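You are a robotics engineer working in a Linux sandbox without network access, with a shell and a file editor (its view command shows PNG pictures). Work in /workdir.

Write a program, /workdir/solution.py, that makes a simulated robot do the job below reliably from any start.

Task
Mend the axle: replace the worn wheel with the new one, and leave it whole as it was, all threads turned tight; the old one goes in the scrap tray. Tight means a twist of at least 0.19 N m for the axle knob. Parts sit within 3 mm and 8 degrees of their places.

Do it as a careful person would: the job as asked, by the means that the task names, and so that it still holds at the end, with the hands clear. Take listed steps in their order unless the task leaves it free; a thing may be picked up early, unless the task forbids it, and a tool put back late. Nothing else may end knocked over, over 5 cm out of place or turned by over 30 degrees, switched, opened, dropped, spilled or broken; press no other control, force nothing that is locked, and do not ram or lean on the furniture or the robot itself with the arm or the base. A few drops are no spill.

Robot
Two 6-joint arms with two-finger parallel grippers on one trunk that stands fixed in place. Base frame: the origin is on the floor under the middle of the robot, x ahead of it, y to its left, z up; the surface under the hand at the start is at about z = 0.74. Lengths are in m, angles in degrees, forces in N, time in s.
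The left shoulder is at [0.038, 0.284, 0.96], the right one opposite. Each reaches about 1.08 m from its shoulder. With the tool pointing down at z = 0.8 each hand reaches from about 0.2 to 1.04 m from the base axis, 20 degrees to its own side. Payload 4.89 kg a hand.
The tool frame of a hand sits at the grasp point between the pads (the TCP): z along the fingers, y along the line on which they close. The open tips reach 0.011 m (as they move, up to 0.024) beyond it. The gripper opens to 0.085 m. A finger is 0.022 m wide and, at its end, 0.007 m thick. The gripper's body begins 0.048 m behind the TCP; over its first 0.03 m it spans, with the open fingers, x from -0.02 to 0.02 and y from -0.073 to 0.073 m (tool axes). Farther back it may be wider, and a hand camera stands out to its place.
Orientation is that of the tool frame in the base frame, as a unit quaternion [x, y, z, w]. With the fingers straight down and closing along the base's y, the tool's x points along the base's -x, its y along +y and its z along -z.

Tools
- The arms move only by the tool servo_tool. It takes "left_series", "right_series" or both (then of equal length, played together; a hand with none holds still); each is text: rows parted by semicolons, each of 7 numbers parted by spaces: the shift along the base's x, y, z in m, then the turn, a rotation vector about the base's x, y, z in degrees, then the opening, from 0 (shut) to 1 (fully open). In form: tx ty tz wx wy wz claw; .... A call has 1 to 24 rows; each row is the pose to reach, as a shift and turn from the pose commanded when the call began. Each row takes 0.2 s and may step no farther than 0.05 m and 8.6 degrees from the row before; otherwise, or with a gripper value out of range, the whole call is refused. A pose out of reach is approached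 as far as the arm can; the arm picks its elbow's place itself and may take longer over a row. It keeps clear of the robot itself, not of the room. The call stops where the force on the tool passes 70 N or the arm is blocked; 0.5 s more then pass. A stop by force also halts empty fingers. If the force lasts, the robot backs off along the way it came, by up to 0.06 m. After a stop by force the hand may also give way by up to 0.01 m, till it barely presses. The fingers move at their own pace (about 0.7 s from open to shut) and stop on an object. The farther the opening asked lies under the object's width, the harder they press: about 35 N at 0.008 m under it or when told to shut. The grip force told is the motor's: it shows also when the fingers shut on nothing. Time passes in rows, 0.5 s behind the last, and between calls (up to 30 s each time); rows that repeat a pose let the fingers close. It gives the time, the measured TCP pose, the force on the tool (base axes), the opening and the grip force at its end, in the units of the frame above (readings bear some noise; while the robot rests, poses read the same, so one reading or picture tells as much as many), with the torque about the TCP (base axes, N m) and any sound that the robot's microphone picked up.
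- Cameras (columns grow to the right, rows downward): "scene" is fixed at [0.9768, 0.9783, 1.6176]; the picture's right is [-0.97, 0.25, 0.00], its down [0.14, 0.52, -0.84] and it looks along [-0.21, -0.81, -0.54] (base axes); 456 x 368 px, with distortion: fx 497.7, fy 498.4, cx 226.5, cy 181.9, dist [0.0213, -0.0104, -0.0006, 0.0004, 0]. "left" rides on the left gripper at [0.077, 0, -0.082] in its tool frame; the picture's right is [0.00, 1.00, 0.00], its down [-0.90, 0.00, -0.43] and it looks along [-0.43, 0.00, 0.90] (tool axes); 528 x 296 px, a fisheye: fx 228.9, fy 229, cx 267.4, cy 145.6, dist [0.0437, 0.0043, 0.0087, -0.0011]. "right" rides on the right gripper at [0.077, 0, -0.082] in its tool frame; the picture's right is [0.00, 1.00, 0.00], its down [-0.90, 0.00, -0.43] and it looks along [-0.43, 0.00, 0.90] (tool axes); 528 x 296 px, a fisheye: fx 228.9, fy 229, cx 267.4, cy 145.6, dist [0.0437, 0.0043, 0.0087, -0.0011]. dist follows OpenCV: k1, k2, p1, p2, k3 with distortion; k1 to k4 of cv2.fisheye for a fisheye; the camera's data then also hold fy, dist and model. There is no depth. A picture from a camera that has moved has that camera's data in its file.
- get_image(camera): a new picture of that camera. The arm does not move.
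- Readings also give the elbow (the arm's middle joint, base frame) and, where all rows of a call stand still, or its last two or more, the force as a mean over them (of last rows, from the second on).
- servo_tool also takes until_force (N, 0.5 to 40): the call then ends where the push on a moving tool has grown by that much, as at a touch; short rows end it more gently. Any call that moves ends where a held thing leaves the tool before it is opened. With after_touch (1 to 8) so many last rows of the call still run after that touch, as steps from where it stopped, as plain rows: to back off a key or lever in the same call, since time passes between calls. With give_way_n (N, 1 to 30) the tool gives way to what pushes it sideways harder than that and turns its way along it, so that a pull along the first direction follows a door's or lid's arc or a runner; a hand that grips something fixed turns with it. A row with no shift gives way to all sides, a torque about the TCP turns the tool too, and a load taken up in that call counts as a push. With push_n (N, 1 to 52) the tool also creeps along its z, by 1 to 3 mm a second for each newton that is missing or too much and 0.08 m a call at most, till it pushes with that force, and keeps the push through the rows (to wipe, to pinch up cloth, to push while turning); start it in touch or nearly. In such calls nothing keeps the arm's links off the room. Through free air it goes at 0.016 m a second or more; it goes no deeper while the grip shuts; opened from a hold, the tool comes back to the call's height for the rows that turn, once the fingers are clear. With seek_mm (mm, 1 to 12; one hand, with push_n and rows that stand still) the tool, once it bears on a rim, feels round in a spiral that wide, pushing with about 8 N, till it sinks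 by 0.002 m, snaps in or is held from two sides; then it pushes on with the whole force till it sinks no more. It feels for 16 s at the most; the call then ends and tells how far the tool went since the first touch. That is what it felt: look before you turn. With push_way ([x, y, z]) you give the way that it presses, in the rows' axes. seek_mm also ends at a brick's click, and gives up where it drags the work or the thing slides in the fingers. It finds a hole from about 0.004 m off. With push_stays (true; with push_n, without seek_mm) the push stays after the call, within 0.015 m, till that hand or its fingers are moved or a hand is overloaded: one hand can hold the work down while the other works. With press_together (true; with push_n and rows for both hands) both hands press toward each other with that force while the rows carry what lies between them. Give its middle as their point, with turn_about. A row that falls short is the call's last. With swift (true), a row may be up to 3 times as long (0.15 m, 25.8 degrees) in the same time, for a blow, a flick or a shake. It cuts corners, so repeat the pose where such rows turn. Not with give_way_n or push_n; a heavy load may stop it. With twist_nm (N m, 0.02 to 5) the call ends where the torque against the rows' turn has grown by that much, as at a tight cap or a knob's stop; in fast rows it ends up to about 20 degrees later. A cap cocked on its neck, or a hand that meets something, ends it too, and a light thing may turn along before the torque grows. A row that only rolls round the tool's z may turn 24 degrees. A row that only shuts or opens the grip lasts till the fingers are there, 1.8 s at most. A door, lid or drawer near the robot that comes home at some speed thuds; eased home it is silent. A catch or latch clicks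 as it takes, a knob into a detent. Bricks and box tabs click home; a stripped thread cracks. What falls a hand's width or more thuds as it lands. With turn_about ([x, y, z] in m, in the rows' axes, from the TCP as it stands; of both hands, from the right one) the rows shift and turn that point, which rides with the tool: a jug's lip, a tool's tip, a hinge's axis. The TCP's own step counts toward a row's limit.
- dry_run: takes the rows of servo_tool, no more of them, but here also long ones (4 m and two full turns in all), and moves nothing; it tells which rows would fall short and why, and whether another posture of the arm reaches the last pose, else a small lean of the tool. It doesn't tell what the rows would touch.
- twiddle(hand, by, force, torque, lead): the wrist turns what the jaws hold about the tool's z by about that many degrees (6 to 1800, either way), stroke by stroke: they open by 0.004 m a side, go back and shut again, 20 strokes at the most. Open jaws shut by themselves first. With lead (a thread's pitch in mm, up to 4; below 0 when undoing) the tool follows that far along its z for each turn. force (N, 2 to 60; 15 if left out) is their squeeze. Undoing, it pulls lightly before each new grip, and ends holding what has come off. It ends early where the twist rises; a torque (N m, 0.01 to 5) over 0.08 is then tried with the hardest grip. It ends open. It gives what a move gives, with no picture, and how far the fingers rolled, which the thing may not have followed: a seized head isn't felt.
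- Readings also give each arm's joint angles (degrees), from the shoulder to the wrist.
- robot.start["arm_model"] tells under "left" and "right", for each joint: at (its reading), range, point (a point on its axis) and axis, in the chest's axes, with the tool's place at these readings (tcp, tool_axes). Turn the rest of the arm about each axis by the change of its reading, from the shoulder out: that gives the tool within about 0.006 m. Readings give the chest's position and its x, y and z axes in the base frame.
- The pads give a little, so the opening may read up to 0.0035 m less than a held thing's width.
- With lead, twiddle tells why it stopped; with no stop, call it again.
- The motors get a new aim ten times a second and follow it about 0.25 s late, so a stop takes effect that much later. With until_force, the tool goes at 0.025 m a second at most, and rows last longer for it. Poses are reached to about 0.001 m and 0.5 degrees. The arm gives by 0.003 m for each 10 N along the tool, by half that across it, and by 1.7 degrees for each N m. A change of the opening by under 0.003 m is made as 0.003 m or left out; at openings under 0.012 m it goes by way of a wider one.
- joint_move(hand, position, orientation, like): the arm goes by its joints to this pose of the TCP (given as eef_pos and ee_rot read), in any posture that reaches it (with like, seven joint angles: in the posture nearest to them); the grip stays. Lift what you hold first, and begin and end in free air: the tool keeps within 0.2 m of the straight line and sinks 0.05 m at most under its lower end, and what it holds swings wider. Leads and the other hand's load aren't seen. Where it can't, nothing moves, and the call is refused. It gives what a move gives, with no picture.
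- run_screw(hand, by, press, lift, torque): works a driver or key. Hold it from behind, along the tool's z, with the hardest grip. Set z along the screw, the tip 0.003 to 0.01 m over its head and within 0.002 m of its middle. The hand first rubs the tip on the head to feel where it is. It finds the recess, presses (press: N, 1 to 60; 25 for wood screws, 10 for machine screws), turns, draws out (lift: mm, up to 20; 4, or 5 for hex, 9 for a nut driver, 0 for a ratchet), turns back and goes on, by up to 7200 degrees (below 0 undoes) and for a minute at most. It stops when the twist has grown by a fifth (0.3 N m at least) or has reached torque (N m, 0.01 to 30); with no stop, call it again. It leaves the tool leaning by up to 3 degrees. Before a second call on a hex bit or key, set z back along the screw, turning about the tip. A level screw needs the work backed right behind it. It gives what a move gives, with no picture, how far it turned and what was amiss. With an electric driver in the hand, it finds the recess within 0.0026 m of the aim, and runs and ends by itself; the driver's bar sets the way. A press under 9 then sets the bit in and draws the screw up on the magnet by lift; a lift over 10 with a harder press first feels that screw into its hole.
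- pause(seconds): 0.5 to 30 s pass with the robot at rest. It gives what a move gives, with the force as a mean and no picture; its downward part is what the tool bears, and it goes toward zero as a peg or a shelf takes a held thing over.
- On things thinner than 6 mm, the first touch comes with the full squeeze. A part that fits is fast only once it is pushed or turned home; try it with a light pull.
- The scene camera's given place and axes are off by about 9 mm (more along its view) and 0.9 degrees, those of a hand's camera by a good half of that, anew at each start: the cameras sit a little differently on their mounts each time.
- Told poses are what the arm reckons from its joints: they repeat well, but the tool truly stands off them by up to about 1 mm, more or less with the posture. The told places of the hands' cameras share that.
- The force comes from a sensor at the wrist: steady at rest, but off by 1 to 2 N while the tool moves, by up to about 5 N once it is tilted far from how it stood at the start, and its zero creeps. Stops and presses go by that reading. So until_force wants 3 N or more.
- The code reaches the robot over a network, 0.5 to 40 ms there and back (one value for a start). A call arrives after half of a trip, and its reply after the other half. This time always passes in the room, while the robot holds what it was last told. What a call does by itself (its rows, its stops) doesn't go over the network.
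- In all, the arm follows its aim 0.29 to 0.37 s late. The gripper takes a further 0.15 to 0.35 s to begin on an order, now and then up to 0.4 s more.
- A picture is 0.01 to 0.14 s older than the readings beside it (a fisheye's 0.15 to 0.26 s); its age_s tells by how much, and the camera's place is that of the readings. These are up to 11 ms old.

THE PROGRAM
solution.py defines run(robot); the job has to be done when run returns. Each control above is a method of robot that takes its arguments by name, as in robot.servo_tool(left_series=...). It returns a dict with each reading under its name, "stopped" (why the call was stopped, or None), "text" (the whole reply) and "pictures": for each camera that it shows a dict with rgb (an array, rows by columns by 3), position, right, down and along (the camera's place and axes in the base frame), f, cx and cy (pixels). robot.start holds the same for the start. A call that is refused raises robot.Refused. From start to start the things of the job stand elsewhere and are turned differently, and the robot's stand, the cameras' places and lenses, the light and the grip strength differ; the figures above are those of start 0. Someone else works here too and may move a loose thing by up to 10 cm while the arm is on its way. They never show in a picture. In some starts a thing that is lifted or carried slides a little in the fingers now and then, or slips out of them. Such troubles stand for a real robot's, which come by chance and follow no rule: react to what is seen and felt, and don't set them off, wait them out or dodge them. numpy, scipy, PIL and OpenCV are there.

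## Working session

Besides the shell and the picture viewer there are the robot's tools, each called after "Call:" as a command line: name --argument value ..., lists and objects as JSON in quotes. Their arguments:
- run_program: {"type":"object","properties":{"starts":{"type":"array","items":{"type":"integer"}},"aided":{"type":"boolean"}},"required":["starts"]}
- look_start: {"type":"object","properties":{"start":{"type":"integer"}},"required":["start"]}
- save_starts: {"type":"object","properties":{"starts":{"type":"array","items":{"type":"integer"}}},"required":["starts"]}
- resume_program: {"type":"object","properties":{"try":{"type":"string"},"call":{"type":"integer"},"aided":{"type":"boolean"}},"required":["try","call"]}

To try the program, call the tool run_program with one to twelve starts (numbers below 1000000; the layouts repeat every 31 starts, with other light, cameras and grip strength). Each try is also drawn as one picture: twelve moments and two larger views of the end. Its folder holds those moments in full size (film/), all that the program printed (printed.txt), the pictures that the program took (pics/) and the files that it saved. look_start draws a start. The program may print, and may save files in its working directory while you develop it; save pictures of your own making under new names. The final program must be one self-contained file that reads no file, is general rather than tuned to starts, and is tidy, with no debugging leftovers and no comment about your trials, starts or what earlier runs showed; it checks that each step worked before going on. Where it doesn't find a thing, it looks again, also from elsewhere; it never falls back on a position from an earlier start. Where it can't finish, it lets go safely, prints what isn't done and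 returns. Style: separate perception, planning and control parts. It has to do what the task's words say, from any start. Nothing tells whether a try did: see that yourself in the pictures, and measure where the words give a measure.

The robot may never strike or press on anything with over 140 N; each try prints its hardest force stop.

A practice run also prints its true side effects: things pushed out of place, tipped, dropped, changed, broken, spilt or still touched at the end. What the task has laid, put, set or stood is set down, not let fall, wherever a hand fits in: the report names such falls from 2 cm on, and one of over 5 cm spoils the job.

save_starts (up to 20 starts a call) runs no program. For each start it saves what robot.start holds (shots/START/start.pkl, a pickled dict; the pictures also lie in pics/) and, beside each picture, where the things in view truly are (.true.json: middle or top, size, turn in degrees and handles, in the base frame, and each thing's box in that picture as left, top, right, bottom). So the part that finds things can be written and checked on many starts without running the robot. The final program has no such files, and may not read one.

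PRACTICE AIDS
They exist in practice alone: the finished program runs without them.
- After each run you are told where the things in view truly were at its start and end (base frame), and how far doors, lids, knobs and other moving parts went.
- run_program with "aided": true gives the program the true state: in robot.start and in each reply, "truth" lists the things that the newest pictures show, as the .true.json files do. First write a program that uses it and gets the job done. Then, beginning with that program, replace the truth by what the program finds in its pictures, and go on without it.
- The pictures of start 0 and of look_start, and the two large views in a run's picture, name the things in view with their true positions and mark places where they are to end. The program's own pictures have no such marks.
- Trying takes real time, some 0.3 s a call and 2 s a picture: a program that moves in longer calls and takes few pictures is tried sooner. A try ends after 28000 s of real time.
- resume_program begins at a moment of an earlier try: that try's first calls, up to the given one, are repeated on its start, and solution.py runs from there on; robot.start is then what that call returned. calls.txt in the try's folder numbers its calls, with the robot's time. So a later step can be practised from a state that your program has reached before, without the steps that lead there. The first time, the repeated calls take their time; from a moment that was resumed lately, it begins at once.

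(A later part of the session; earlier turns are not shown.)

```bash
cd /workdir && cat src/00_head.py src/10_perception.py
```

```text
"""Mend the axle: undo the knob, unstack down to the worn wheel, scrap that wheel,
restack with the new one and turn the knob tight.

The file has five parts: the world model, perception, planning, control and the task.
Lengths are in metres, angles in degrees and forces in newtons, all in the base frame.
"""
from contextlib import suppress
from copy import copy
from dataclasses import dataclass, field, replace
from itertools import product

import cv2
import numpy as np
from scipy.optimize import least_squares
from scipy.spatial.transform import Rotation


# ======================================================================================
# World model
# ======================================================================================

UP = np.array([0.0, 0.0, 1.0])


@dataclass(frozen=True)
class Shape:
    """A ring-shaped part: its size, its colour and the circles that show on its faces.

    A circle is (radius, channel, sign); sign is 1 where the channel is higher inside it.
    boss is the height of a narrower foot under the part's body.
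    """
    name: str
    radius: float
    height: float
    colour: str
    circles: tuple
    rounding: float = 0.0
    boss: float = 0.0

    @property
    def width(self):
        return 2 * self.radius

    @property
    def ball(self):
        """The radius of the least ball that holds the part."""
        return np.hypot(self.radius, self.height / 2)


HUB = ((0.0067, "grey", -1), (0.0102, "grey", 1))
SPACER_END = ((0.0065, "grey", -1), (0.0107, "grey", 1))
WHEEL = Shape("wheel", 0.0256, 0.018, "yellow", HUB + ((0.0227, "yellow", -1),), 0.0042)
WORN_WHEEL = Shape("worn wheel", 0.025, 0.018, "brown", HUB, 0.003)
SHORT_SPACER = Shape("short spacer", 0.0107, 0.014, "grey", SPACER_END)
LONG_SPACER = Shape("long spacer", 0.0107, 0.028, "grey", SPACER_END)
KNOB = Shape("knob", 0.0161, 0.017, "orange", ((0.0053, "orange", -1), (0.0161, "orange", 1)), boss=0.0045)

# The whole axle from the bottom up, with the height of each part's underside over the table.
STACK = ((WHEEL, 0.040), (SHORT_SPACER, 0.058), (WHEEL, 0.072), (LONG_SPACER, 0.090),
         (WHEEL, 0.118), (SHORT_SPACER, 0.136), (WHEEL, 0.150), (KNOB, 0.169))
KNOB_TOP = STACK[-1][1] + KNOB.height
AXLE_TIP = 0.1825
AXLE_RADIUS = 0.006
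THREAD_LEAD = 0.0015
THREAD_LENGTH = 0.009
JIG_HALF = np.array([0.035, 0.07])
JIG_HEIGHT = 0.027
TRAY_HALF = np.array([0.063, 0.053])
TRAY_HEIGHT = 0.03
TRAY_FLOOR = 0.004
# The leaflet stands like a tent: its half width, and its front foot, ridge and back foot.
LEAFLET_HALF = 0.21
LEAFLET_SECTION = np.array([[-0.0965, 0.0], [0.0565, 0.265], [0.0965, 0.0]])
NOMINAL_TABLE = 0.74


class Mishap(Exception):
    """A step did not work; it may be tried again after a fresh look."""


class OutOfReach(Mishap):
    """The arm has no way to a place; nothing was moved."""


class GiveUp(Exception):
    """The job cannot be finished."""


@dataclass(eq=False)
class Part:
    """A part and what is known of it. place: axle, table, tray, hand or lost; axis points to its top."""
    shape: Shape
    seat: float
    place: str
    centre: np.ndarray
    axis: np.ndarray = field(default_factory=UP.copy)

    @property
    def upright(self):
        return self.axis[2] > 0.99


@dataclass
class World:
    """Axle as x, y; jig, tray and leaflet as x, y, yaw."""
    table: float = NOMINAL_TABLE
    axle: np.ndarray = None
    jig: np.ndarray = None
    tray: np.ndarray = None
    leaflet: np.ndarray = None
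    parts: list = field(default_factory=list)

    def on_axle(self, height):
        return np.array([*self.axle, self.table + height])

    def seated_centre(self, part):
        """Where a part comes to rest when it is put on the axle; the knob rests on its thread."""
        return self.on_axle(part.seat + part.shape.height / 2 + (THREAD_LENGTH if part.shape is KNOB else 0))

    def loose_parts(self, but=None):
        return [part for part in self.parts if part.place in ("table", "tray") and part is not but]

    def in_tray(self, points):
        return (np.abs(local(points, self.tray, self.table)[..., :2]) < TRAY_HALF).all(-1)

    def ground(self, point):
        """The height of the table, the jig or the tray's floor under a point."""
        if jig_distance(lift(point[:2], self.table), self) < -0.004:
            return self.table + JIG_HEIGHT
        return self.table + (TRAY_FLOOR if self.tray is not None and self.in_tray(point) else 0)


def unit(v):
    return v / np.maximum(np.linalg.norm(v, axis=-1, keepdims=True), 1e-12)


def heading(yaw):
    """Level unit vector(s) at this yaw."""
    a = np.radians(yaw)
    return np.stack([np.cos(a), np.sin(a), np.zeros_like(a)], -1)


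def lift(xy, z):
    return np.concatenate([xy, np.full_like(xy[..., :1], z)], -1)


def placed(points, poses, z):
    """Local points (K, 3) of things standing at poses (..., x y yaw), as (..., K, 3)."""
    poses = np.asarray(poses, float)[..., None, :]
    foot = np.concatenate([poses[..., :2], np.full_like(poses[..., :1], z)], -1)
    return (foot + points[:, :1] * heading(poses[..., 2])
            + points[:, 1:2] * heading(poses[..., 2] + 90) + points[:, 2:] * UP)


def local(points, pose, z):
    """Base points in the frame of a thing standing at pose (x, y, yaw)."""
    axes = np.array([heading(pose[2]), heading(pose[2] + 90), UP])
    return (points - [pose[0], pose[1], z]) @ axes.T


def grid(*axes):
    return np.stack(np.meshgrid(*axes, indexing="ij"), -1).reshape(-1, len(axes))


def span(half, step):
    n = int(round(half / step))
    return np.arange(-n, n + 1) * step


def box_distance(points, low, high):
    """Signed distance from points to an axis-aligned box."""
    d = np.maximum(np.asarray(low) - points, points - np.asarray(high))
    return np.linalg.norm(np.maximum(d, 0), axis=-1) + np.minimum(d.max(-1), 0)


def middle_height(shape, axis):
    """How high a part's middle is over its lowest point."""
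    return shape.height / 2 * np.abs(axis[..., 2]) + shape.radius * np.hypot(axis[..., 0], axis[..., 1])


def cylinder_distance(points, centre, axis, radius, height):
    along = (points - centre) @ axis
    across = np.linalg.norm(points - centre - along[..., None] * axis, axis=-1)
    return box_distance(np.stack([across, along], -1), [-radius, -height / 2], [radius, height / 2])


def leaflet_distance(points, world):
    p = local(points, world.leaflet, world.table)
    q = p[..., 1:]
    gaps, inside = [], True
    for a, b in zip(LEAFLET_SECTION, np.roll(LEAFLET_SECTION, -1, 0)):
        edge = b - a
        t = np.clip((q - a) @ edge / (edge @ edge), 0, 1)
        gaps.append(np.linalg.norm(q - a - t[..., None] * edge, axis=-1))
        inside = inside & ((q - a) @ [edge[1], -edge[0]] >= 0)
    section = np.min(gaps, 0) * np.where(inside, -1, 1)
    d = np.stack([section, np.abs(p[..., 0]) - LEAFLET_HALF], -1)
    return np.linalg.norm(np.maximum(d, 0), axis=-1) + np.minimum(d.max(-1), 0)


def jig_distance(points, world):
    return box_distance(local(points, world.jig, world.table), [*-JIG_HALF, -1], [*JIG_HALF, JIG_HEIGHT])


def tray_distance(points, world, hollow=False):
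    p = local(points, world.tray, world.table)
    outer = box_distance(p, [*-TRAY_HALF, -1], [*TRAY_HALF, TRAY_HEIGHT])
    if not hollow:
        return outer
    inner = TRAY_HALF - 0.003
    return np.maximum(outer, -box_distance(p, [*-inner, -1], [*inner, 1]))


def in_sight(eyes, points, world):
    """Whether neither the leaflet nor the axle's stack stands between eyes and points."""
    rays = np.linspace(*np.broadcast_arrays(points, eyes), 60)[1:]
    gaps = cylinder_distance(rays, world.on_axle(AXLE_TIP / 2), UP, WHEEL.radius, AXLE_TIP - 0.01)
    gaps = np.where(np.linalg.norm(points[..., :2] - world.axle, axis=-1) < AXLE_RADIUS, 1, gaps)
    if world.leaflet is not None:
        gaps = np.minimum(gaps, leaflet_distance(rays, world))
    return gaps.min(0) > 0.003


# ======================================================================================
# Perception
# ======================================================================================

# Hue, its tolerance and the least saturation, once the table's grey is taken as white.
HUES = {"red": (3, 9, 0.35), "orange": (21, 10, 0.42), "brown": (26, 13, 0.22),
        "yellow": (55, 13, 0.35), "blue": (216, 14, 0.26)}
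WORK_AREA = grid(np.arange(0.25, 1.2, 0.005), np.arange(-0.6, 0.6, 0.005))


def ramp(x, low, high):
    return np.clip((x - low) / (high - low), 0, 1)


def lookup(image, pixels, outside=0.0):
    """Bilinear values of an image at pixel positions (..., 2)."""
    u, v = pixels[..., 0], pixels[..., 1]
    rows, cols = image.shape[:2]
    inside = (u >= 0) & (u < cols - 1) & (v >= 0) & (v < rows - 1)
    u, v = np.where(inside, u, 0), np.where(inside, v, 0)
    j, i = u.astype(int), v.astype(int)
    a, b = u - j, v - i
    value = ((1 - b) * ((1 - a) * image[i, j] + a * image[i, j + 1])
             + b * ((1 - a) * image[i + 1, j] + a * image[i + 1, j + 1]))
    return np.where(inside, value, outside)


class View:
    """One picture with its camera model and colour maps.

    mount corrects the told camera pose: a shift and a rotation vector in the camera's axes.
    """

    def __init__(self, picture, mount=None, fingers=None):
        self.fisheye = picture.get("model") == "fisheye"
        self.focal = np.array([picture["f"], picture.get("fy", picture["f"])])
        self.middle = np.array([picture["cx"], picture["cy"]])
        self.dist = np.pad(np.asarray(picture.get("dist", ()), float), (0, 5))
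        self.told_position = np.asarray(picture["position"], float)
        axes = np.array([picture["right"], picture["down"], picture["along"]], float).T
        self.told_axes = Rotation.from_matrix(axes).as_matrix()
        self.remount(np.zeros(6) if mount is None else mount)
        rgb = np.asarray(picture["rgb"], np.float32)
        self.rgb = rgb / self._table_colour(rgb)
        self.grey = self.rgb.mean(2)
        self.open = self._open_pixels(fingers)
        self._maps = {}

    def remount(self, mount):
        self.position = self.told_position + self.told_axes @ mount[:3]
        self.axes = self.told_axes @ Rotation.from_rotvec(mount[3:]).as_matrix()

    def project(self, points):
        c = (points - self.position) @ self.axes
        k = self.dist
        if self.fisheye:
            r = np.maximum(np.hypot(c[..., 0], c[..., 1]), 1e-9)
            t = np.minimum(np.arctan2(r, c[..., 2]), 1.7)
            t2 = t * t
            xy = c[..., :2] * (t * (1 + t2 * (k[0] + t2 * (k[1] + t2 * (k[2] + t2 * k[3])))) / r)[..., None]
        else:
            xy = c[..., :2] / np.maximum(c[..., 2:], 1e-3)
            r2 = np.minimum((xy * xy).sum(-1, keepdims=True), 1.5)
            xy = xy * (1 + r2 * (k[0] + r2 * (k[1] + r2 * k[4])))
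        return xy * self.focal + self.middle

    def pixels_per_metre(self, point):
        return self.focal[0] / np.linalg.norm(point - self.position, axis=-1)

    def _table_colour(self, rgb):
        area = grid(np.linspace(0.35, 1.05, 60), np.linspace(-0.45, 0.45, 60), [NOMINAL_TABLE])
        pixels = self.project(area)
        colours = np.stack([lookup(rgb[..., k], pixels) for k in range(3)], -1)
        colours = colours[(colours.min(1) > 45) & (colours.min(1) > 0.8 * colours.max(1))]
        return np.median(colours, 0).astype(np.float32) if len(colours) > 20 else np.float32(128)

    def _open_pixels(self, fingers):
        """1 where the picture shows the room, 0 on the lens's rim and on the hand's own balls."""
        mask = np.ones(self.grey.shape, np.float32)
        if self.fisheye:
            v, u = np.indices(mask.shape)
            mask[np.hypot(u - self.middle[0], v - self.middle[1]) > 0.49 * mask.shape[1]] = 0
        for *centre, radius in () if fingers is None else fingers:
            u, v = np.round(self.project(np.array(centre))).astype(int)
            cv2.circle(mask, (int(u), int(v)), int(radius * self.pixels_per_metre(np.array(centre))), 0, -1)
        return mask

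    def colour(self, name, blur=0.0):
        """How well each pixel fits a named colour, from 0 to 1."""
        key = name, round(float(blur), 1)
        if key not in self._maps:
            self._maps[key] = (cv2.GaussianBlur(self.colour(name), (0, 0), key[1]) if key[1]
                               else self._classify(name).astype(np.float32))
        return self._maps[key]

    def _classify(self, name):
        hue, saturation, value = cv2.split(cv2.cvtColor(cv2.GaussianBlur(self.rgb, (0, 0), 0.7), cv2.COLOR_RGB2HSV))
        if name == "white":
            return ramp(value, 1.12, 1.3) * ramp(saturation, 0.26, 0.18)
        if name == "table":
            return ramp(saturation, 0.16, 0.1) * ramp(value, 0.45, 0.6) * ramp(value, 1.45, 1.3)
        if name == "grey":
            around = cv2.medianBlur(np.clip(128 * value, 0, 255).astype(np.uint8), 41) / 128
            return ramp(np.abs(value - around), 0.1, 0.25) * ramp(saturation, 0.3, 0.2)
        aim, tolerance, least = HUES[name]
        fit = (ramp(np.abs((hue - aim + 180) % 360 - 180), 1.25 * tolerance, 0.75 * tolerance)
               * ramp(saturation, least - 0.06, least + 0.06) * ramp(value, 0.15, 0.25))
        if name == "orange":
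            return fit * ramp(value, 0.6, 0.9)
        return fit * ramp(value, 1.25, 1.05) if name == "brown" else fit

    def channel(self, name, blur):
        """A picture in which the edges of a part of this colour have a step of about 1."""
        key = "channel", name, round(float(blur), 1)
        if key not in self._maps:
            r, g, b = cv2.split(cv2.GaussianBlur(self.rgb, (0, 0), key[2]))
            self._maps[key] = {"grey": lambda: 2.5 * np.log((r + g + b) / 3 + 0.2),
                               "yellow": lambda: 3.0 * ((r + g) / 2 - b),
                               "orange": lambda: 2.5 * (r - b),
                               "brown": lambda: 6.0 * (r - b)}[name]()
        return self._maps[key]

    def shows(self, name, points, blur=0.0):
        pixels = self.project(points)
        return lookup(self.colour(name, blur), pixels) * lookup(self.open, pixels)

    def sees(self, points):
        return lookup(self.open, self.project(points))


def find_axle(views, table):
    """Where the knob, the wheels and the jig line up over one another in all views."""
    marks = [("orange", KNOB_TOP - 0.006, 2.0), ("blue", JIG_HEIGHT / 2, 1.0)]
    marks += [("yellow", seat + shape.height / 2, 0.7) for shape, seat in STACK if shape is WHEEL]
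    votes = {name: np.zeros(len(WORK_AREA)) for name in ("orange", "blue", "yellow")}
    for view in views:
        blur = 0.012 * view.pixels_per_metre(np.array([0.75, 0, table]))
        for name, height, weight in marks:
            votes[name] += weight * np.sqrt(view.shows(name, lift(WORK_AREA, table + height), blur) + 1e-4)
    score = np.cbrt(votes["orange"] * votes["blue"] * votes["yellow"])
    return WORK_AREA[score.argmax()].copy() if score.max() > 0.7 else None


def find_jig(views, world):
    """The jig's yaw: the one at which its block and its two ears cover the most blue."""
    outline = np.vstack([grid([-0.028, 0.028], span(0.044, 0.011), [JIG_HEIGHT]),
                         grid(span(0.028, 0.007), [-0.044, 0.044], [JIG_HEIGHT]),
                         grid([-0.007, 0.007], [-0.064, -0.056, 0.056, 0.064], [0.005])])
    poses = grid(world.axle[:1], world.axle[1:], np.arange(-90.0, 90, 3))
    points = placed(outline, poses, world.table)
    return poses[sum(view.shows("blue", points, 1.0).mean(-1) for view in views).argmax()]


def fit_pose(score, candidates, steps):
    """The best of the candidate poses (x, y, yaw), refined on ever finer grids."""
    values = np.concatenate([score(c, steps[0][0]) for c in np.array_split(candidates, len(candidates) // 3000 + 1)])
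    pose = candidates[values.argmax()]
    for shift, turn in steps:
        near = pose + grid(span(3 * shift, shift), span(3 * shift, shift), span(3 * turn, turn))
        values = score(near, shift)
        pose = near[values.argmax()]
    return pose, values.max()


def leaflet_front(across, upward):
    """Points of the leaflet's front in its own frame: across from -1 to 1, upward from 0 to 1."""
    uv = grid(across, upward)
    return np.c_[uv[:, 0] * LEAFLET_HALF, LEAFLET_SECTION[0] + uv[:, 1:] * np.diff(LEAFLET_SECTION[:2], axis=0)]


def leaflet_border(margin):
    """Points all round the leaflet's front, this far outside it."""
    side, end = margin / LEAFLET_HALF, margin / np.linalg.norm(np.diff(LEAFLET_SECTION[:2], axis=0))
    return np.vstack([leaflet_front(np.linspace(-0.9, 0.9, 13), (-end, 1 + end)),
                      leaflet_front((-1 - side, 1 + side), np.linspace(0.07, 0.93, 10))])


def find_leaflet(views, world):
    """The pose at which the leaflet's front is white and its surround is not."""
    inside, outside = leaflet_front(np.linspace(-0.94, 0.94, 9), np.linspace(0.04, 0.96, 6)), leaflet_border(0.019)
    slope = np.diff(LEAFLET_SECTION[:2], axis=0)[0]

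    def score(poses, step):
        middle, normal = np.moveaxis(placed(np.array([inside.mean(0), inside.mean(0) + [0, -slope[1], slope[0]]]),
                                            poses, world.table), -2, 0)
        total = 0
        for view in views:
            blur = max(0.4 * step * view.pixels_per_metre(np.array([*world.axle, world.table])), 1)
            facing = ramp((unit(view.position - middle) * unit(normal - middle)).sum(-1), 0.05, 0.4)
            within, around = placed(inside, poses, world.table), placed(outside, poses, world.table)
            white = view.shows("white", within, blur) - view.shows("table", within, blur) * 0.5
            total = total + facing * (white.mean(-1) - 0.8 * view.shows("white", around, blur).mean(-1))
        return total

    candidates = grid(span(0.51, 0.03), span(0.51, 0.03), np.arange(-180.0, 180, 12)) + [*world.axle, 0]
    candidates = candidates[np.hypot(*(candidates[:, :2] - world.axle).T) > 0.12]
    pose, value = fit_pose(score, candidates, ((0.03, 6), (0.012, 3)))
    return trace_leaflet(views, world, pose) if value > 0.15 else None


def trace_leaflet(views, world, guess):
    """The pose near guess at which the border of the leaflet's front lies on the most edges."""
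    def score(poses, step):
        borders = [placed(leaflet_border(margin), poses, world.table) for margin in (-step - 0.002, step + 0.002)]
        total = 0
        for view in views:
            image = view.channel("grey", max(0.3 * step * view.pixels_per_metre(lift(guess[:2], world.table)), 0.8))
            inner, outer = (view.project(border) for border in borders)
            rise = signed_step(lookup(image, inner) - lookup(image, outer), 1)
            total = total + (lookup(view.open, inner) * lookup(view.open, outer) * np.tanh(2 * rise)).mean(-1)
        return total

    candidates = guess + grid(span(0.048, 0.008), span(0.048, 0.008), span(18, 3))
    return fit_pose(score, candidates, ((0.008, 2), (0.004, 1), (0.002, 0.5)))[0]


def find_tray(views, world):
    """The pose at which the tray's outline holds the most red and the least table."""
    middle = world.table + TRAY_HEIGHT / 2
    red = sum(view.shows("red", lift(WORK_AREA, middle), 4) for view in views).astype(np.float32)
    red = cv2.blur(red.reshape(len(np.unique(WORK_AREA[:, 0])), -1), (15, 15)).ravel()
    if red.max() < 0.15:
        return None
    spot = WORK_AREA[red.argmax()]
    points = lift(spot + grid(span(0.132, 0.006), span(0.132, 0.006)), middle)
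    views = sorted(views, key=lambda view: -view.shows("red", points).sum())[:4]
    evidence = [view.shows("red", points, 1) - view.shows("table", points, 1) for view in views]

    def score(poses, _):
        axes = np.stack([heading(poses[:, 2]), heading(poses[:, 2] + 90)], -1)
        x, y = np.moveaxis((points - lift(poses[:, None, :2], middle)) @ axes, -1, 0)
        total = 0
        for view, shown in zip(views, evidence):
            rays = points - view.position
            dx, dy = np.moveaxis(rays / rays[:, 2:] * TRAY_HEIGHT / 2 @ axes, -1, 0)
            corner = (np.abs(x * dy - y * dx) - TRAY_HALF[0] * np.abs(dy) - TRAY_HALF[1] * np.abs(dx)) / np.hypot(dx, dy)
            outside = np.max([np.abs(x) - np.abs(dx) - TRAY_HALF[0], np.abs(y) - np.abs(dy) - TRAY_HALF[1], corner], 0)
            total = total + ramp(outside, 0.004, -0.004) @ shown
        return total

    candidates = grid(span(0.048, 0.012), span(0.048, 0.012), np.arange(-90.0, 90, 15)) + [*spot, 0]
    return fit_pose(score, candidates, ((0.004, 4), (0.001, 1)))[0]
```

```bash
cd /workdir && cat src/12_rings.py src/14_parts.py
```

```text
def ring_edges(view, shape, centres, axes):
    """The edges that a part shows to a view, for N poses at once.

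    Gives a list of (channel, sign, weight, points, outward), the arrays being (N, K, 3).
    """
    centres, axes = centres[:, None], axes[:, None]
    sight = view.position - centres
    underside = (sight * axes).sum(-1, keepdims=True) < 0
    axes = np.where(underside, -axes, axes)
    aside = sight - (sight * axes).sum(-1, keepdims=True) * axes + [1e-7, 2e-7, 3e-7]
    front = unit(aside)
    side = np.cross(axes, front)
    limb = np.arccos(np.minimum(shape.radius / np.linalg.norm(aside, axis=-1, keepdims=True), 1))

    def arc(radius, height, angles):
        radial = np.cos(angles) * front + np.sin(angles) * side
        points = centres + height * axes + radius * radial
        outward = unit(np.cross(np.cross(axes, radial), view.position - points))
        return points, outward * np.where((outward * radial).sum(-1, keepdims=True) < 0, -1, 1)

    def shares(n):
        return ((np.arange(n) + 0.5) / n)[None, :, None]

    core, depth = shape.radius - shape.rounding, shape.height - shape.boss - 2 * shape.rounding
    level = shape.height / 2 - shape.rounding - shape.boss * underside
    edges = [(channel, sign, 1.0, *arc(radius, level if radius == core else shape.height / 2, 2 * np.pi * shares(20)))
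             for radius, channel, sign in shape.circles]
    far = arc(core, level - depth * (limb > 0), np.maximum(limb, 0.3) * (2 * shares(12) - 1))
    near = arc(core, level, limb + (2 * np.pi - 2 * limb) * shares(12))
    heights = level - depth * np.tile(shares(3), (1, 2, 1))
    angles = limb * np.repeat([-1, 1], 3)[None, :, None]
    flanks = arc(core, heights, angles)[0], np.cos(angles) * front + np.sin(angles) * side
    points, outward = (np.concatenate(x, 1) for x in zip(far, near, flanks))
    sign, weight = (0, 1.0) if shape.colour == "grey" else (1, 1.5)
    return edges + [(shape.colour, sign, weight, points + shape.rounding * outward, outward)]


def signed_step(step, sign):
    """How well a step in a channel, inside less outside, fits the sign that is expected."""
    return np.abs(step) if sign == 0 else np.maximum(sign * step, -0.3 * sign * step)


def ring_score(views, shape, centres, axes, blur=0.8):
    """From 0 to 1 for each pose: how much of the part's edges the views show there."""
    total = count = 0
    for view in views:
        reach = (0.7 + blur) / view.pixels_per_metre(centres)[:, None, None]
        for channel, sign, weight, points, outward in ring_edges(view, shape, centres, axes):
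            inner, outer = view.project(points - reach * outward), view.project(points + reach * outward)
            image = view.channel(channel, blur)
            seen = lookup(view.open, inner) * lookup(view.open, outer)
            step = signed_step(lookup(image, inner) - lookup(image, outer), sign)
            total = total + weight * (seen * np.tanh(2 * step)).mean(1)
            count = count + weight * (0.25 + 0.75 * seen.mean(1))
    return total / count


def edge_marks(view, shape, centre, axis, reach):
    """Per edge point of a part: the nearest real edge's pixel, its normal and a weight."""
    marks = []
    offsets = np.arange(-reach - 1, reach + 1.01, 0.25)
    for channel, sign, weight, points, outward in ring_edges(view, shape, centre[None], axis[None]):
        pixels = view.project(points[0])
        normals = unit(view.project(points[0] + 1e-4 * outward[0]) - pixels)
        scan = pixels[:, None] + offsets[:, None] * normals[:, None]
        values = lookup(view.channel(channel, 0.6), scan)
        steps = signed_step(values[:, :-8] - values[:, 8:], sign)
        middles = offsets[4:-4]
        peak = (steps * np.exp(-0.5 * (middles / reach) ** 2)).argmax(1)
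        strength = steps[np.arange(len(peak)), peak]
        crest = np.maximum(steps - 0.6 * strength[:, None], 1e-9) * (np.abs(middles - middles[peak, None]) < 1.6)
        shift = (crest * middles).sum(1) / crest.sum(1)
        trust = weight * ramp(strength, 0.06, 0.5) * lookup(view.open, scan).min(1)
        marks.append(np.c_[pixels + shift[:, None] * normals, normals, trust])
    return np.vstack(marks)


def refine_ring(views, shape, centre, axis, shifts, turns=()):
    """Fit a part's pose to the edges, moving it along shifts and turning it about turns."""
    shifts, turns = np.reshape(shifts, (-1, 3)), np.reshape(turns, (-1, 3))
    for reach in (3, 2, 1.5):
        marks = [edge_marks(view, shape, centre, axis, reach) for view in views]

        def moved(x):
            return (centre + 0.001 * x[:len(shifts)] @ shifts,
                    Rotation.from_rotvec(0.02 * x[len(shifts):] @ turns).apply(axis))

        def misses(x):
            c, a = moved(x)
            out = [0.05 * x]
            for view, mark in zip(views, marks):
                points = np.vstack([edge[3][0] for edge in ring_edges(view, shape, c[None], a[None])])
                out.append(((view.project(points) - mark[:, :2]) * mark[:, 2:4]).sum(1) * np.sqrt(mark[:, 4]))
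            return np.concatenate(out)

        centre, axis = moved(least_squares(misses, np.zeros(len(shifts) + len(turns)), loss="soft_l1",
                                           f_scale=0.4, max_nfev=8).x)
    return centre, axis


LEVEL = np.eye(3)[:2]


def best_pose(views, shape, centres, axes, step):
    """The best of many poses that lie about step apart."""
    blur = np.clip(0.45 * step * max(view.pixels_per_metre(centres.mean(0)) for view in views), 0.8, 2.5)
    pieces = np.array_split(np.arange(len(centres)), len(centres) // 1500 + 1)
    best = np.concatenate([ring_score(views, shape, centres[i], axes[i], blur) for i in pieces]).argmax()
    return centres[best], axes[best]


def score_at(views, shape, centre, axis):
    return ring_score(views, shape, centre[None], axis[None])[0]


def find_near(views, shape, guess, axis, reach):
    """A part within reach of guess, at its height and with about this axis: centre, axis and score."""
    centres = guess + lift(grid(span(reach, 0.0015), span(reach, 0.0015)), 0)
    centre, _ = best_pose(views, shape, centres, np.tile(axis, (len(centres), 1)), 0.0015)
    centre, axis = refine_ring(views, shape, centre, axis, LEVEL, UP)
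    return centre, axis, score_at(views, shape, centre, axis)


SURE = 0.45         # a ring score from which on a part counts as seen
SLIDE = 0.014       # how far a part may slide in the jaws and still be held


def resting_fits(views, shape, guess, reach, world):
    """For each way in which a part can stand or lie on the ground within reach of guess: centre, axis and score."""
    spots = guess + lift(grid(span(reach, 0.002), span(reach, 0.002)), 0)
    fits = []
    for axes, sign in product((UP[None], heading(np.arange(0.0, 180, 15))), (1, -1) if shape.boss else (1,)):
        centres = np.repeat(spots, len(axes), 0)
        centres[:, 2] = world.ground(guess) + middle_height(shape, axes[0])
        centre, axis = best_pose(views, shape, centres, np.tile(sign * axes, (len(spots), 1)), 0.002)
        centre, axis = refine_ring(views, shape, centre, axis, LEVEL, UP)
        fits.append((centre, axis, score_at(views, shape, centre, axis)))
    return fits


def find_any_way_up(view, shape, guess, reach, world):
    return max(resting_fits([view], shape, guess, reach, world), key=lambda fit: fit[2])


def leaning_fit(views, shape, guess, world):
    """A part at any lean and at any small height, about in line with guess in the first view: centre and axis."""
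    ray = guess - views[0].position
    heights = world.table + shape.height / 2 + np.arange(0, 0.037, 0.003)
    centres = guess + np.outer((heights - guess[2]) / ray[2], ray)
    centres = (centres[:, None] + lift(grid(span(0.004, 0.004), span(0.004, 0.004)), 0)).reshape(-1, 3)
    rises = np.linspace(-1 if shape.boss else 0, 1, 140)
    axes = heading(137.5 * np.arange(len(rises))) * np.sqrt(1 - rises[:, None] ** 2) + np.outer(rises, UP)
    centre, axis = best_pose(views, shape, np.repeat(centres, len(axes), 0), np.tile(axes, (len(centres), 1)), 0.003)
    centre, axis = refine_ring(views, shape, centre, axis, np.eye(3), np.eye(3))
    return centre, axis if shape.boss else axis * np.copysign(1, axis[2])


def on_bare_ground(view, shape, centres):
    """The share of table, or of tray, that a view shows around parts at these centres."""
    ring = centres[..., None, :] + (shape.ball + 0.006) * heading(np.arange(0.0, 360, 30)) @ view.axes.T
    return np.maximum(view.shows("table", ring).mean(-1), view.shows("red", ring).mean(-1))


def convincing(views, shape, centre, axis):
    """Whether every view shows a part at this pose. A grey one has to show very well, or else to lie all alone."""
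    score = min(score_at([view], shape, centre, axis) for view in views)
    note("convincing?", shape.name, centre, axis, score, [on_bare_ground(view, shape, centre) for view in views])
    if shape.colour == "grey" and abs(axis[2]) < 0.1:
        return score > 0.75 * SURE and min(on_bare_ground(view, shape, centre) for view in views) > 0.8
    return score > SURE * (1.6 if shape.colour == "grey" else 1.25)


def identify(views, part, guess, world):
    """The centre and axis of a loose part that two close views show near guess; None if it is something else."""
    shape = part.shape
    leaning = leaning_fit(views, shape, guess, world)
    fits = resting_fits(views, shape, guess, 0.015, world) + [(*leaning, score_at(views, shape, *leaning) - 0.08)]
    fits = [fit[:2] for fit in sorted(fits, key=lambda fit: -fit[2])
            if fit[0][2] - middle_height(shape, fit[1]) > world.table - 0.004]
    if any(cylinder_distance(fits[0][0], other.centre, other.axis, other.shape.radius, other.shape.height) < 0.002
           for other in world.parts if other is not part and other.place != "lost"):
        return None
    return next((fit for fit in fits if convincing(views, shape, *fit)), None)


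def find_again(view, part):
    """A loose part's centre and axis, or None; the farther from its place, the better it has to show."""
    centre, axis, score = find_near([view], part.shape, part.centre, part.axis, 0.018)
    note("confirm", part.shape.name, centre, (centre - part.centre) * 1000, score)
    least = SURE * (0.8 if np.linalg.norm(centre - part.centre) < 0.004 else 1.35)
    return (centre, axis) if score > least else None


def find_slide(view, shape, centre, axis):
    """How far a held part shows over where it is thought to be."""
    slides = span(SLIDE, 0.0005)
    scores = ring_score([view], shape, centre + np.outer(slides, UP), np.tile(axis, (len(slides), 1)))
    return slides[(scores + 0.08 * (np.abs(slides) < 0.002)).argmax()]


def explained(view, world, part, points):
    """Whether a view shows some other loose part where it would show this one at these points."""
    rays = unit(points - view.position)
    return np.any([np.linalg.norm(np.cross(rays, other.centre - view.position), axis=-1)
                   < other.shape.ball + 0.3 * part.shape.ball for other in world.loose_parts(but=part)], 0)


def stray_spots(view, world, part):
    """Places at which a view shows a spot of the part's colour that no known thing explains."""
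    shape = part.shape
    points = lift(WORK_AREA, world.table + shape.height / 2)
    blur = min(0.7 * shape.ball * view.pixels_per_metre(world.on_axle(0)), 12)
    value = np.where(explained(view, world, part, points), 0, view.shows(shape.colour, points, blur))
    image = value.reshape(len(np.unique(WORK_AREA[:, 0])), -1)
    peaks = np.flatnonzero((image == cv2.dilate(image, np.ones((9, 9)))).ravel() & (value > 0.08))
    peaks = peaks[in_sight(view.position, points[peaks], world)]
    return points[peaks[np.argsort(-on_bare_ground(view, shape, points[peaks]) * np.sqrt(value[peaks]))[:5]]]


def find_strays(view, world, part):
    """What may be the part, the likeliest first: centre and score."""
    fits = [find_any_way_up(view, part.shape, spot, 0.012, world) for spot in stray_spots(view, world, part)]
    fits = [(centre, score) for centre, _, score in fits if score > 0.6 * SURE and not explained(view, world, part, centre)
            and (part.shape.colour != "grey" or on_bare_ground(view, part.shape, centre) > 0.6)]
    return sorted(fits, key=lambda fit: -fit[1])


def gone_parts(view, world):
    """The loose parts that a view should show at their places but does not."""
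    return [part for part in world.loose_parts()
            if np.linalg.norm(part.centre - view.position) < 0.4 and view.sees(part.centre) > 0.9
            and in_sight(view.position, part.centre, world)
            and find_near([view], part.shape, part.centre, part.axis, 0.009)[2] < 0.6 * SURE]


def shows_seated(view, world, part):
    """Whether a view clearly shows a part on its seat on the axle."""
    seat = world.seated_centre(part)
    centre, _, score = find_near([view], part.shape, seat, UP, 0.0015)
    note("seated?", part.shape.name, (centre - seat) * 1000, score)
    return score > 1.2 * SURE and np.linalg.norm(centre - seat) < 0.004


def wear(views, part):
    """How much more brown than yellow the views show on the rim of a wheel on the axle."""
    total = 0
    for view in views:
        toward = view.position - part.centre
        rim = part.centre + part.shape.radius * heading(np.degrees(np.arctan2(toward[1], toward[0])) + span(40, 10))
        total += np.mean(view.shows("brown", rim) - view.shows("yellow", rim)) * np.hypot(*unit(toward)[:2])
    return total


def bare_table(views, world):
    """Points of the table near the axle around which some view shows nothing but table."""
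    spots = world.on_axle(0) + lift(grid(span(0.45, 0.025), span(0.45, 0.025)), 0)
    disc = np.vstack([radius * heading(np.arange(0.0, 360, 30)) for radius in (0.02, 0.045, 0.07)])
    shown = np.max([view.shows("table", spots[:, None] + disc, 1) for view in views], 0)
    return spots[(shown > 0.6).all(1) & (np.linalg.norm(spots[:, :2] - world.axle, axis=1) > 0.125)]


# What may be amiss before a camera is calibrated: the place of a point whose height is
# known, the mount's shift and the mount's turn; and how well one view places that point.
SPREADS = np.array([0.02, 0.02, 0.0007, 0.004, 0.004, 0.005, 0.007, 0.007, 0.007])
SIGHT_NOISE = 0.0004


def sight_rows(axes, seen):
    """How a point, seen at this place in a camera's axes, moves across the line of sight with the SPREADS."""
    across = np.eye(3) - np.outer(seen, seen) / (seen @ seen)
    return across, across @ np.c_[axes.T, -np.eye(3), np.cross(np.eye(3), seen)] * SPREADS / SIGHT_NOISE


def calibrate(views, part):
    """From one camera's views of a part: the camera's mount, the part's centre and the worst miss."""
    shape, centre = part.shape, part.centre
    top = shape.height / 2 * UP
    rows, misses = [np.eye(9)], [np.zeros(9)]
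    for view in views:
        view.remount(np.zeros(6))
        found, axis, _ = find_near([view], shape, centre, part.axis, 0.021)
        found, axis = refine_ring([view], shape, found, axis, np.eye(3))
        if score_at([view], shape, found, axis) > SURE:
            across, row = sight_rows(view.axes, (found + top - view.position) @ view.axes)
            rows.append(row)
            misses.append(across @ ((found - centre) @ view.axes) / SIGHT_NOISE)
    if len(rows) < 5:
        raise Mishap(f"the {shape.name} shows in too few pictures")
    rows, misses = np.vstack(rows), np.concatenate(misses)
    amiss = np.linalg.lstsq(rows, misses, rcond=None)[0]
    worst = SIGHT_NOISE * np.abs(rows @ amiss - misses)[9:].max()
    return (amiss * SPREADS)[3:], centre + (amiss * SPREADS)[:3], worst
```

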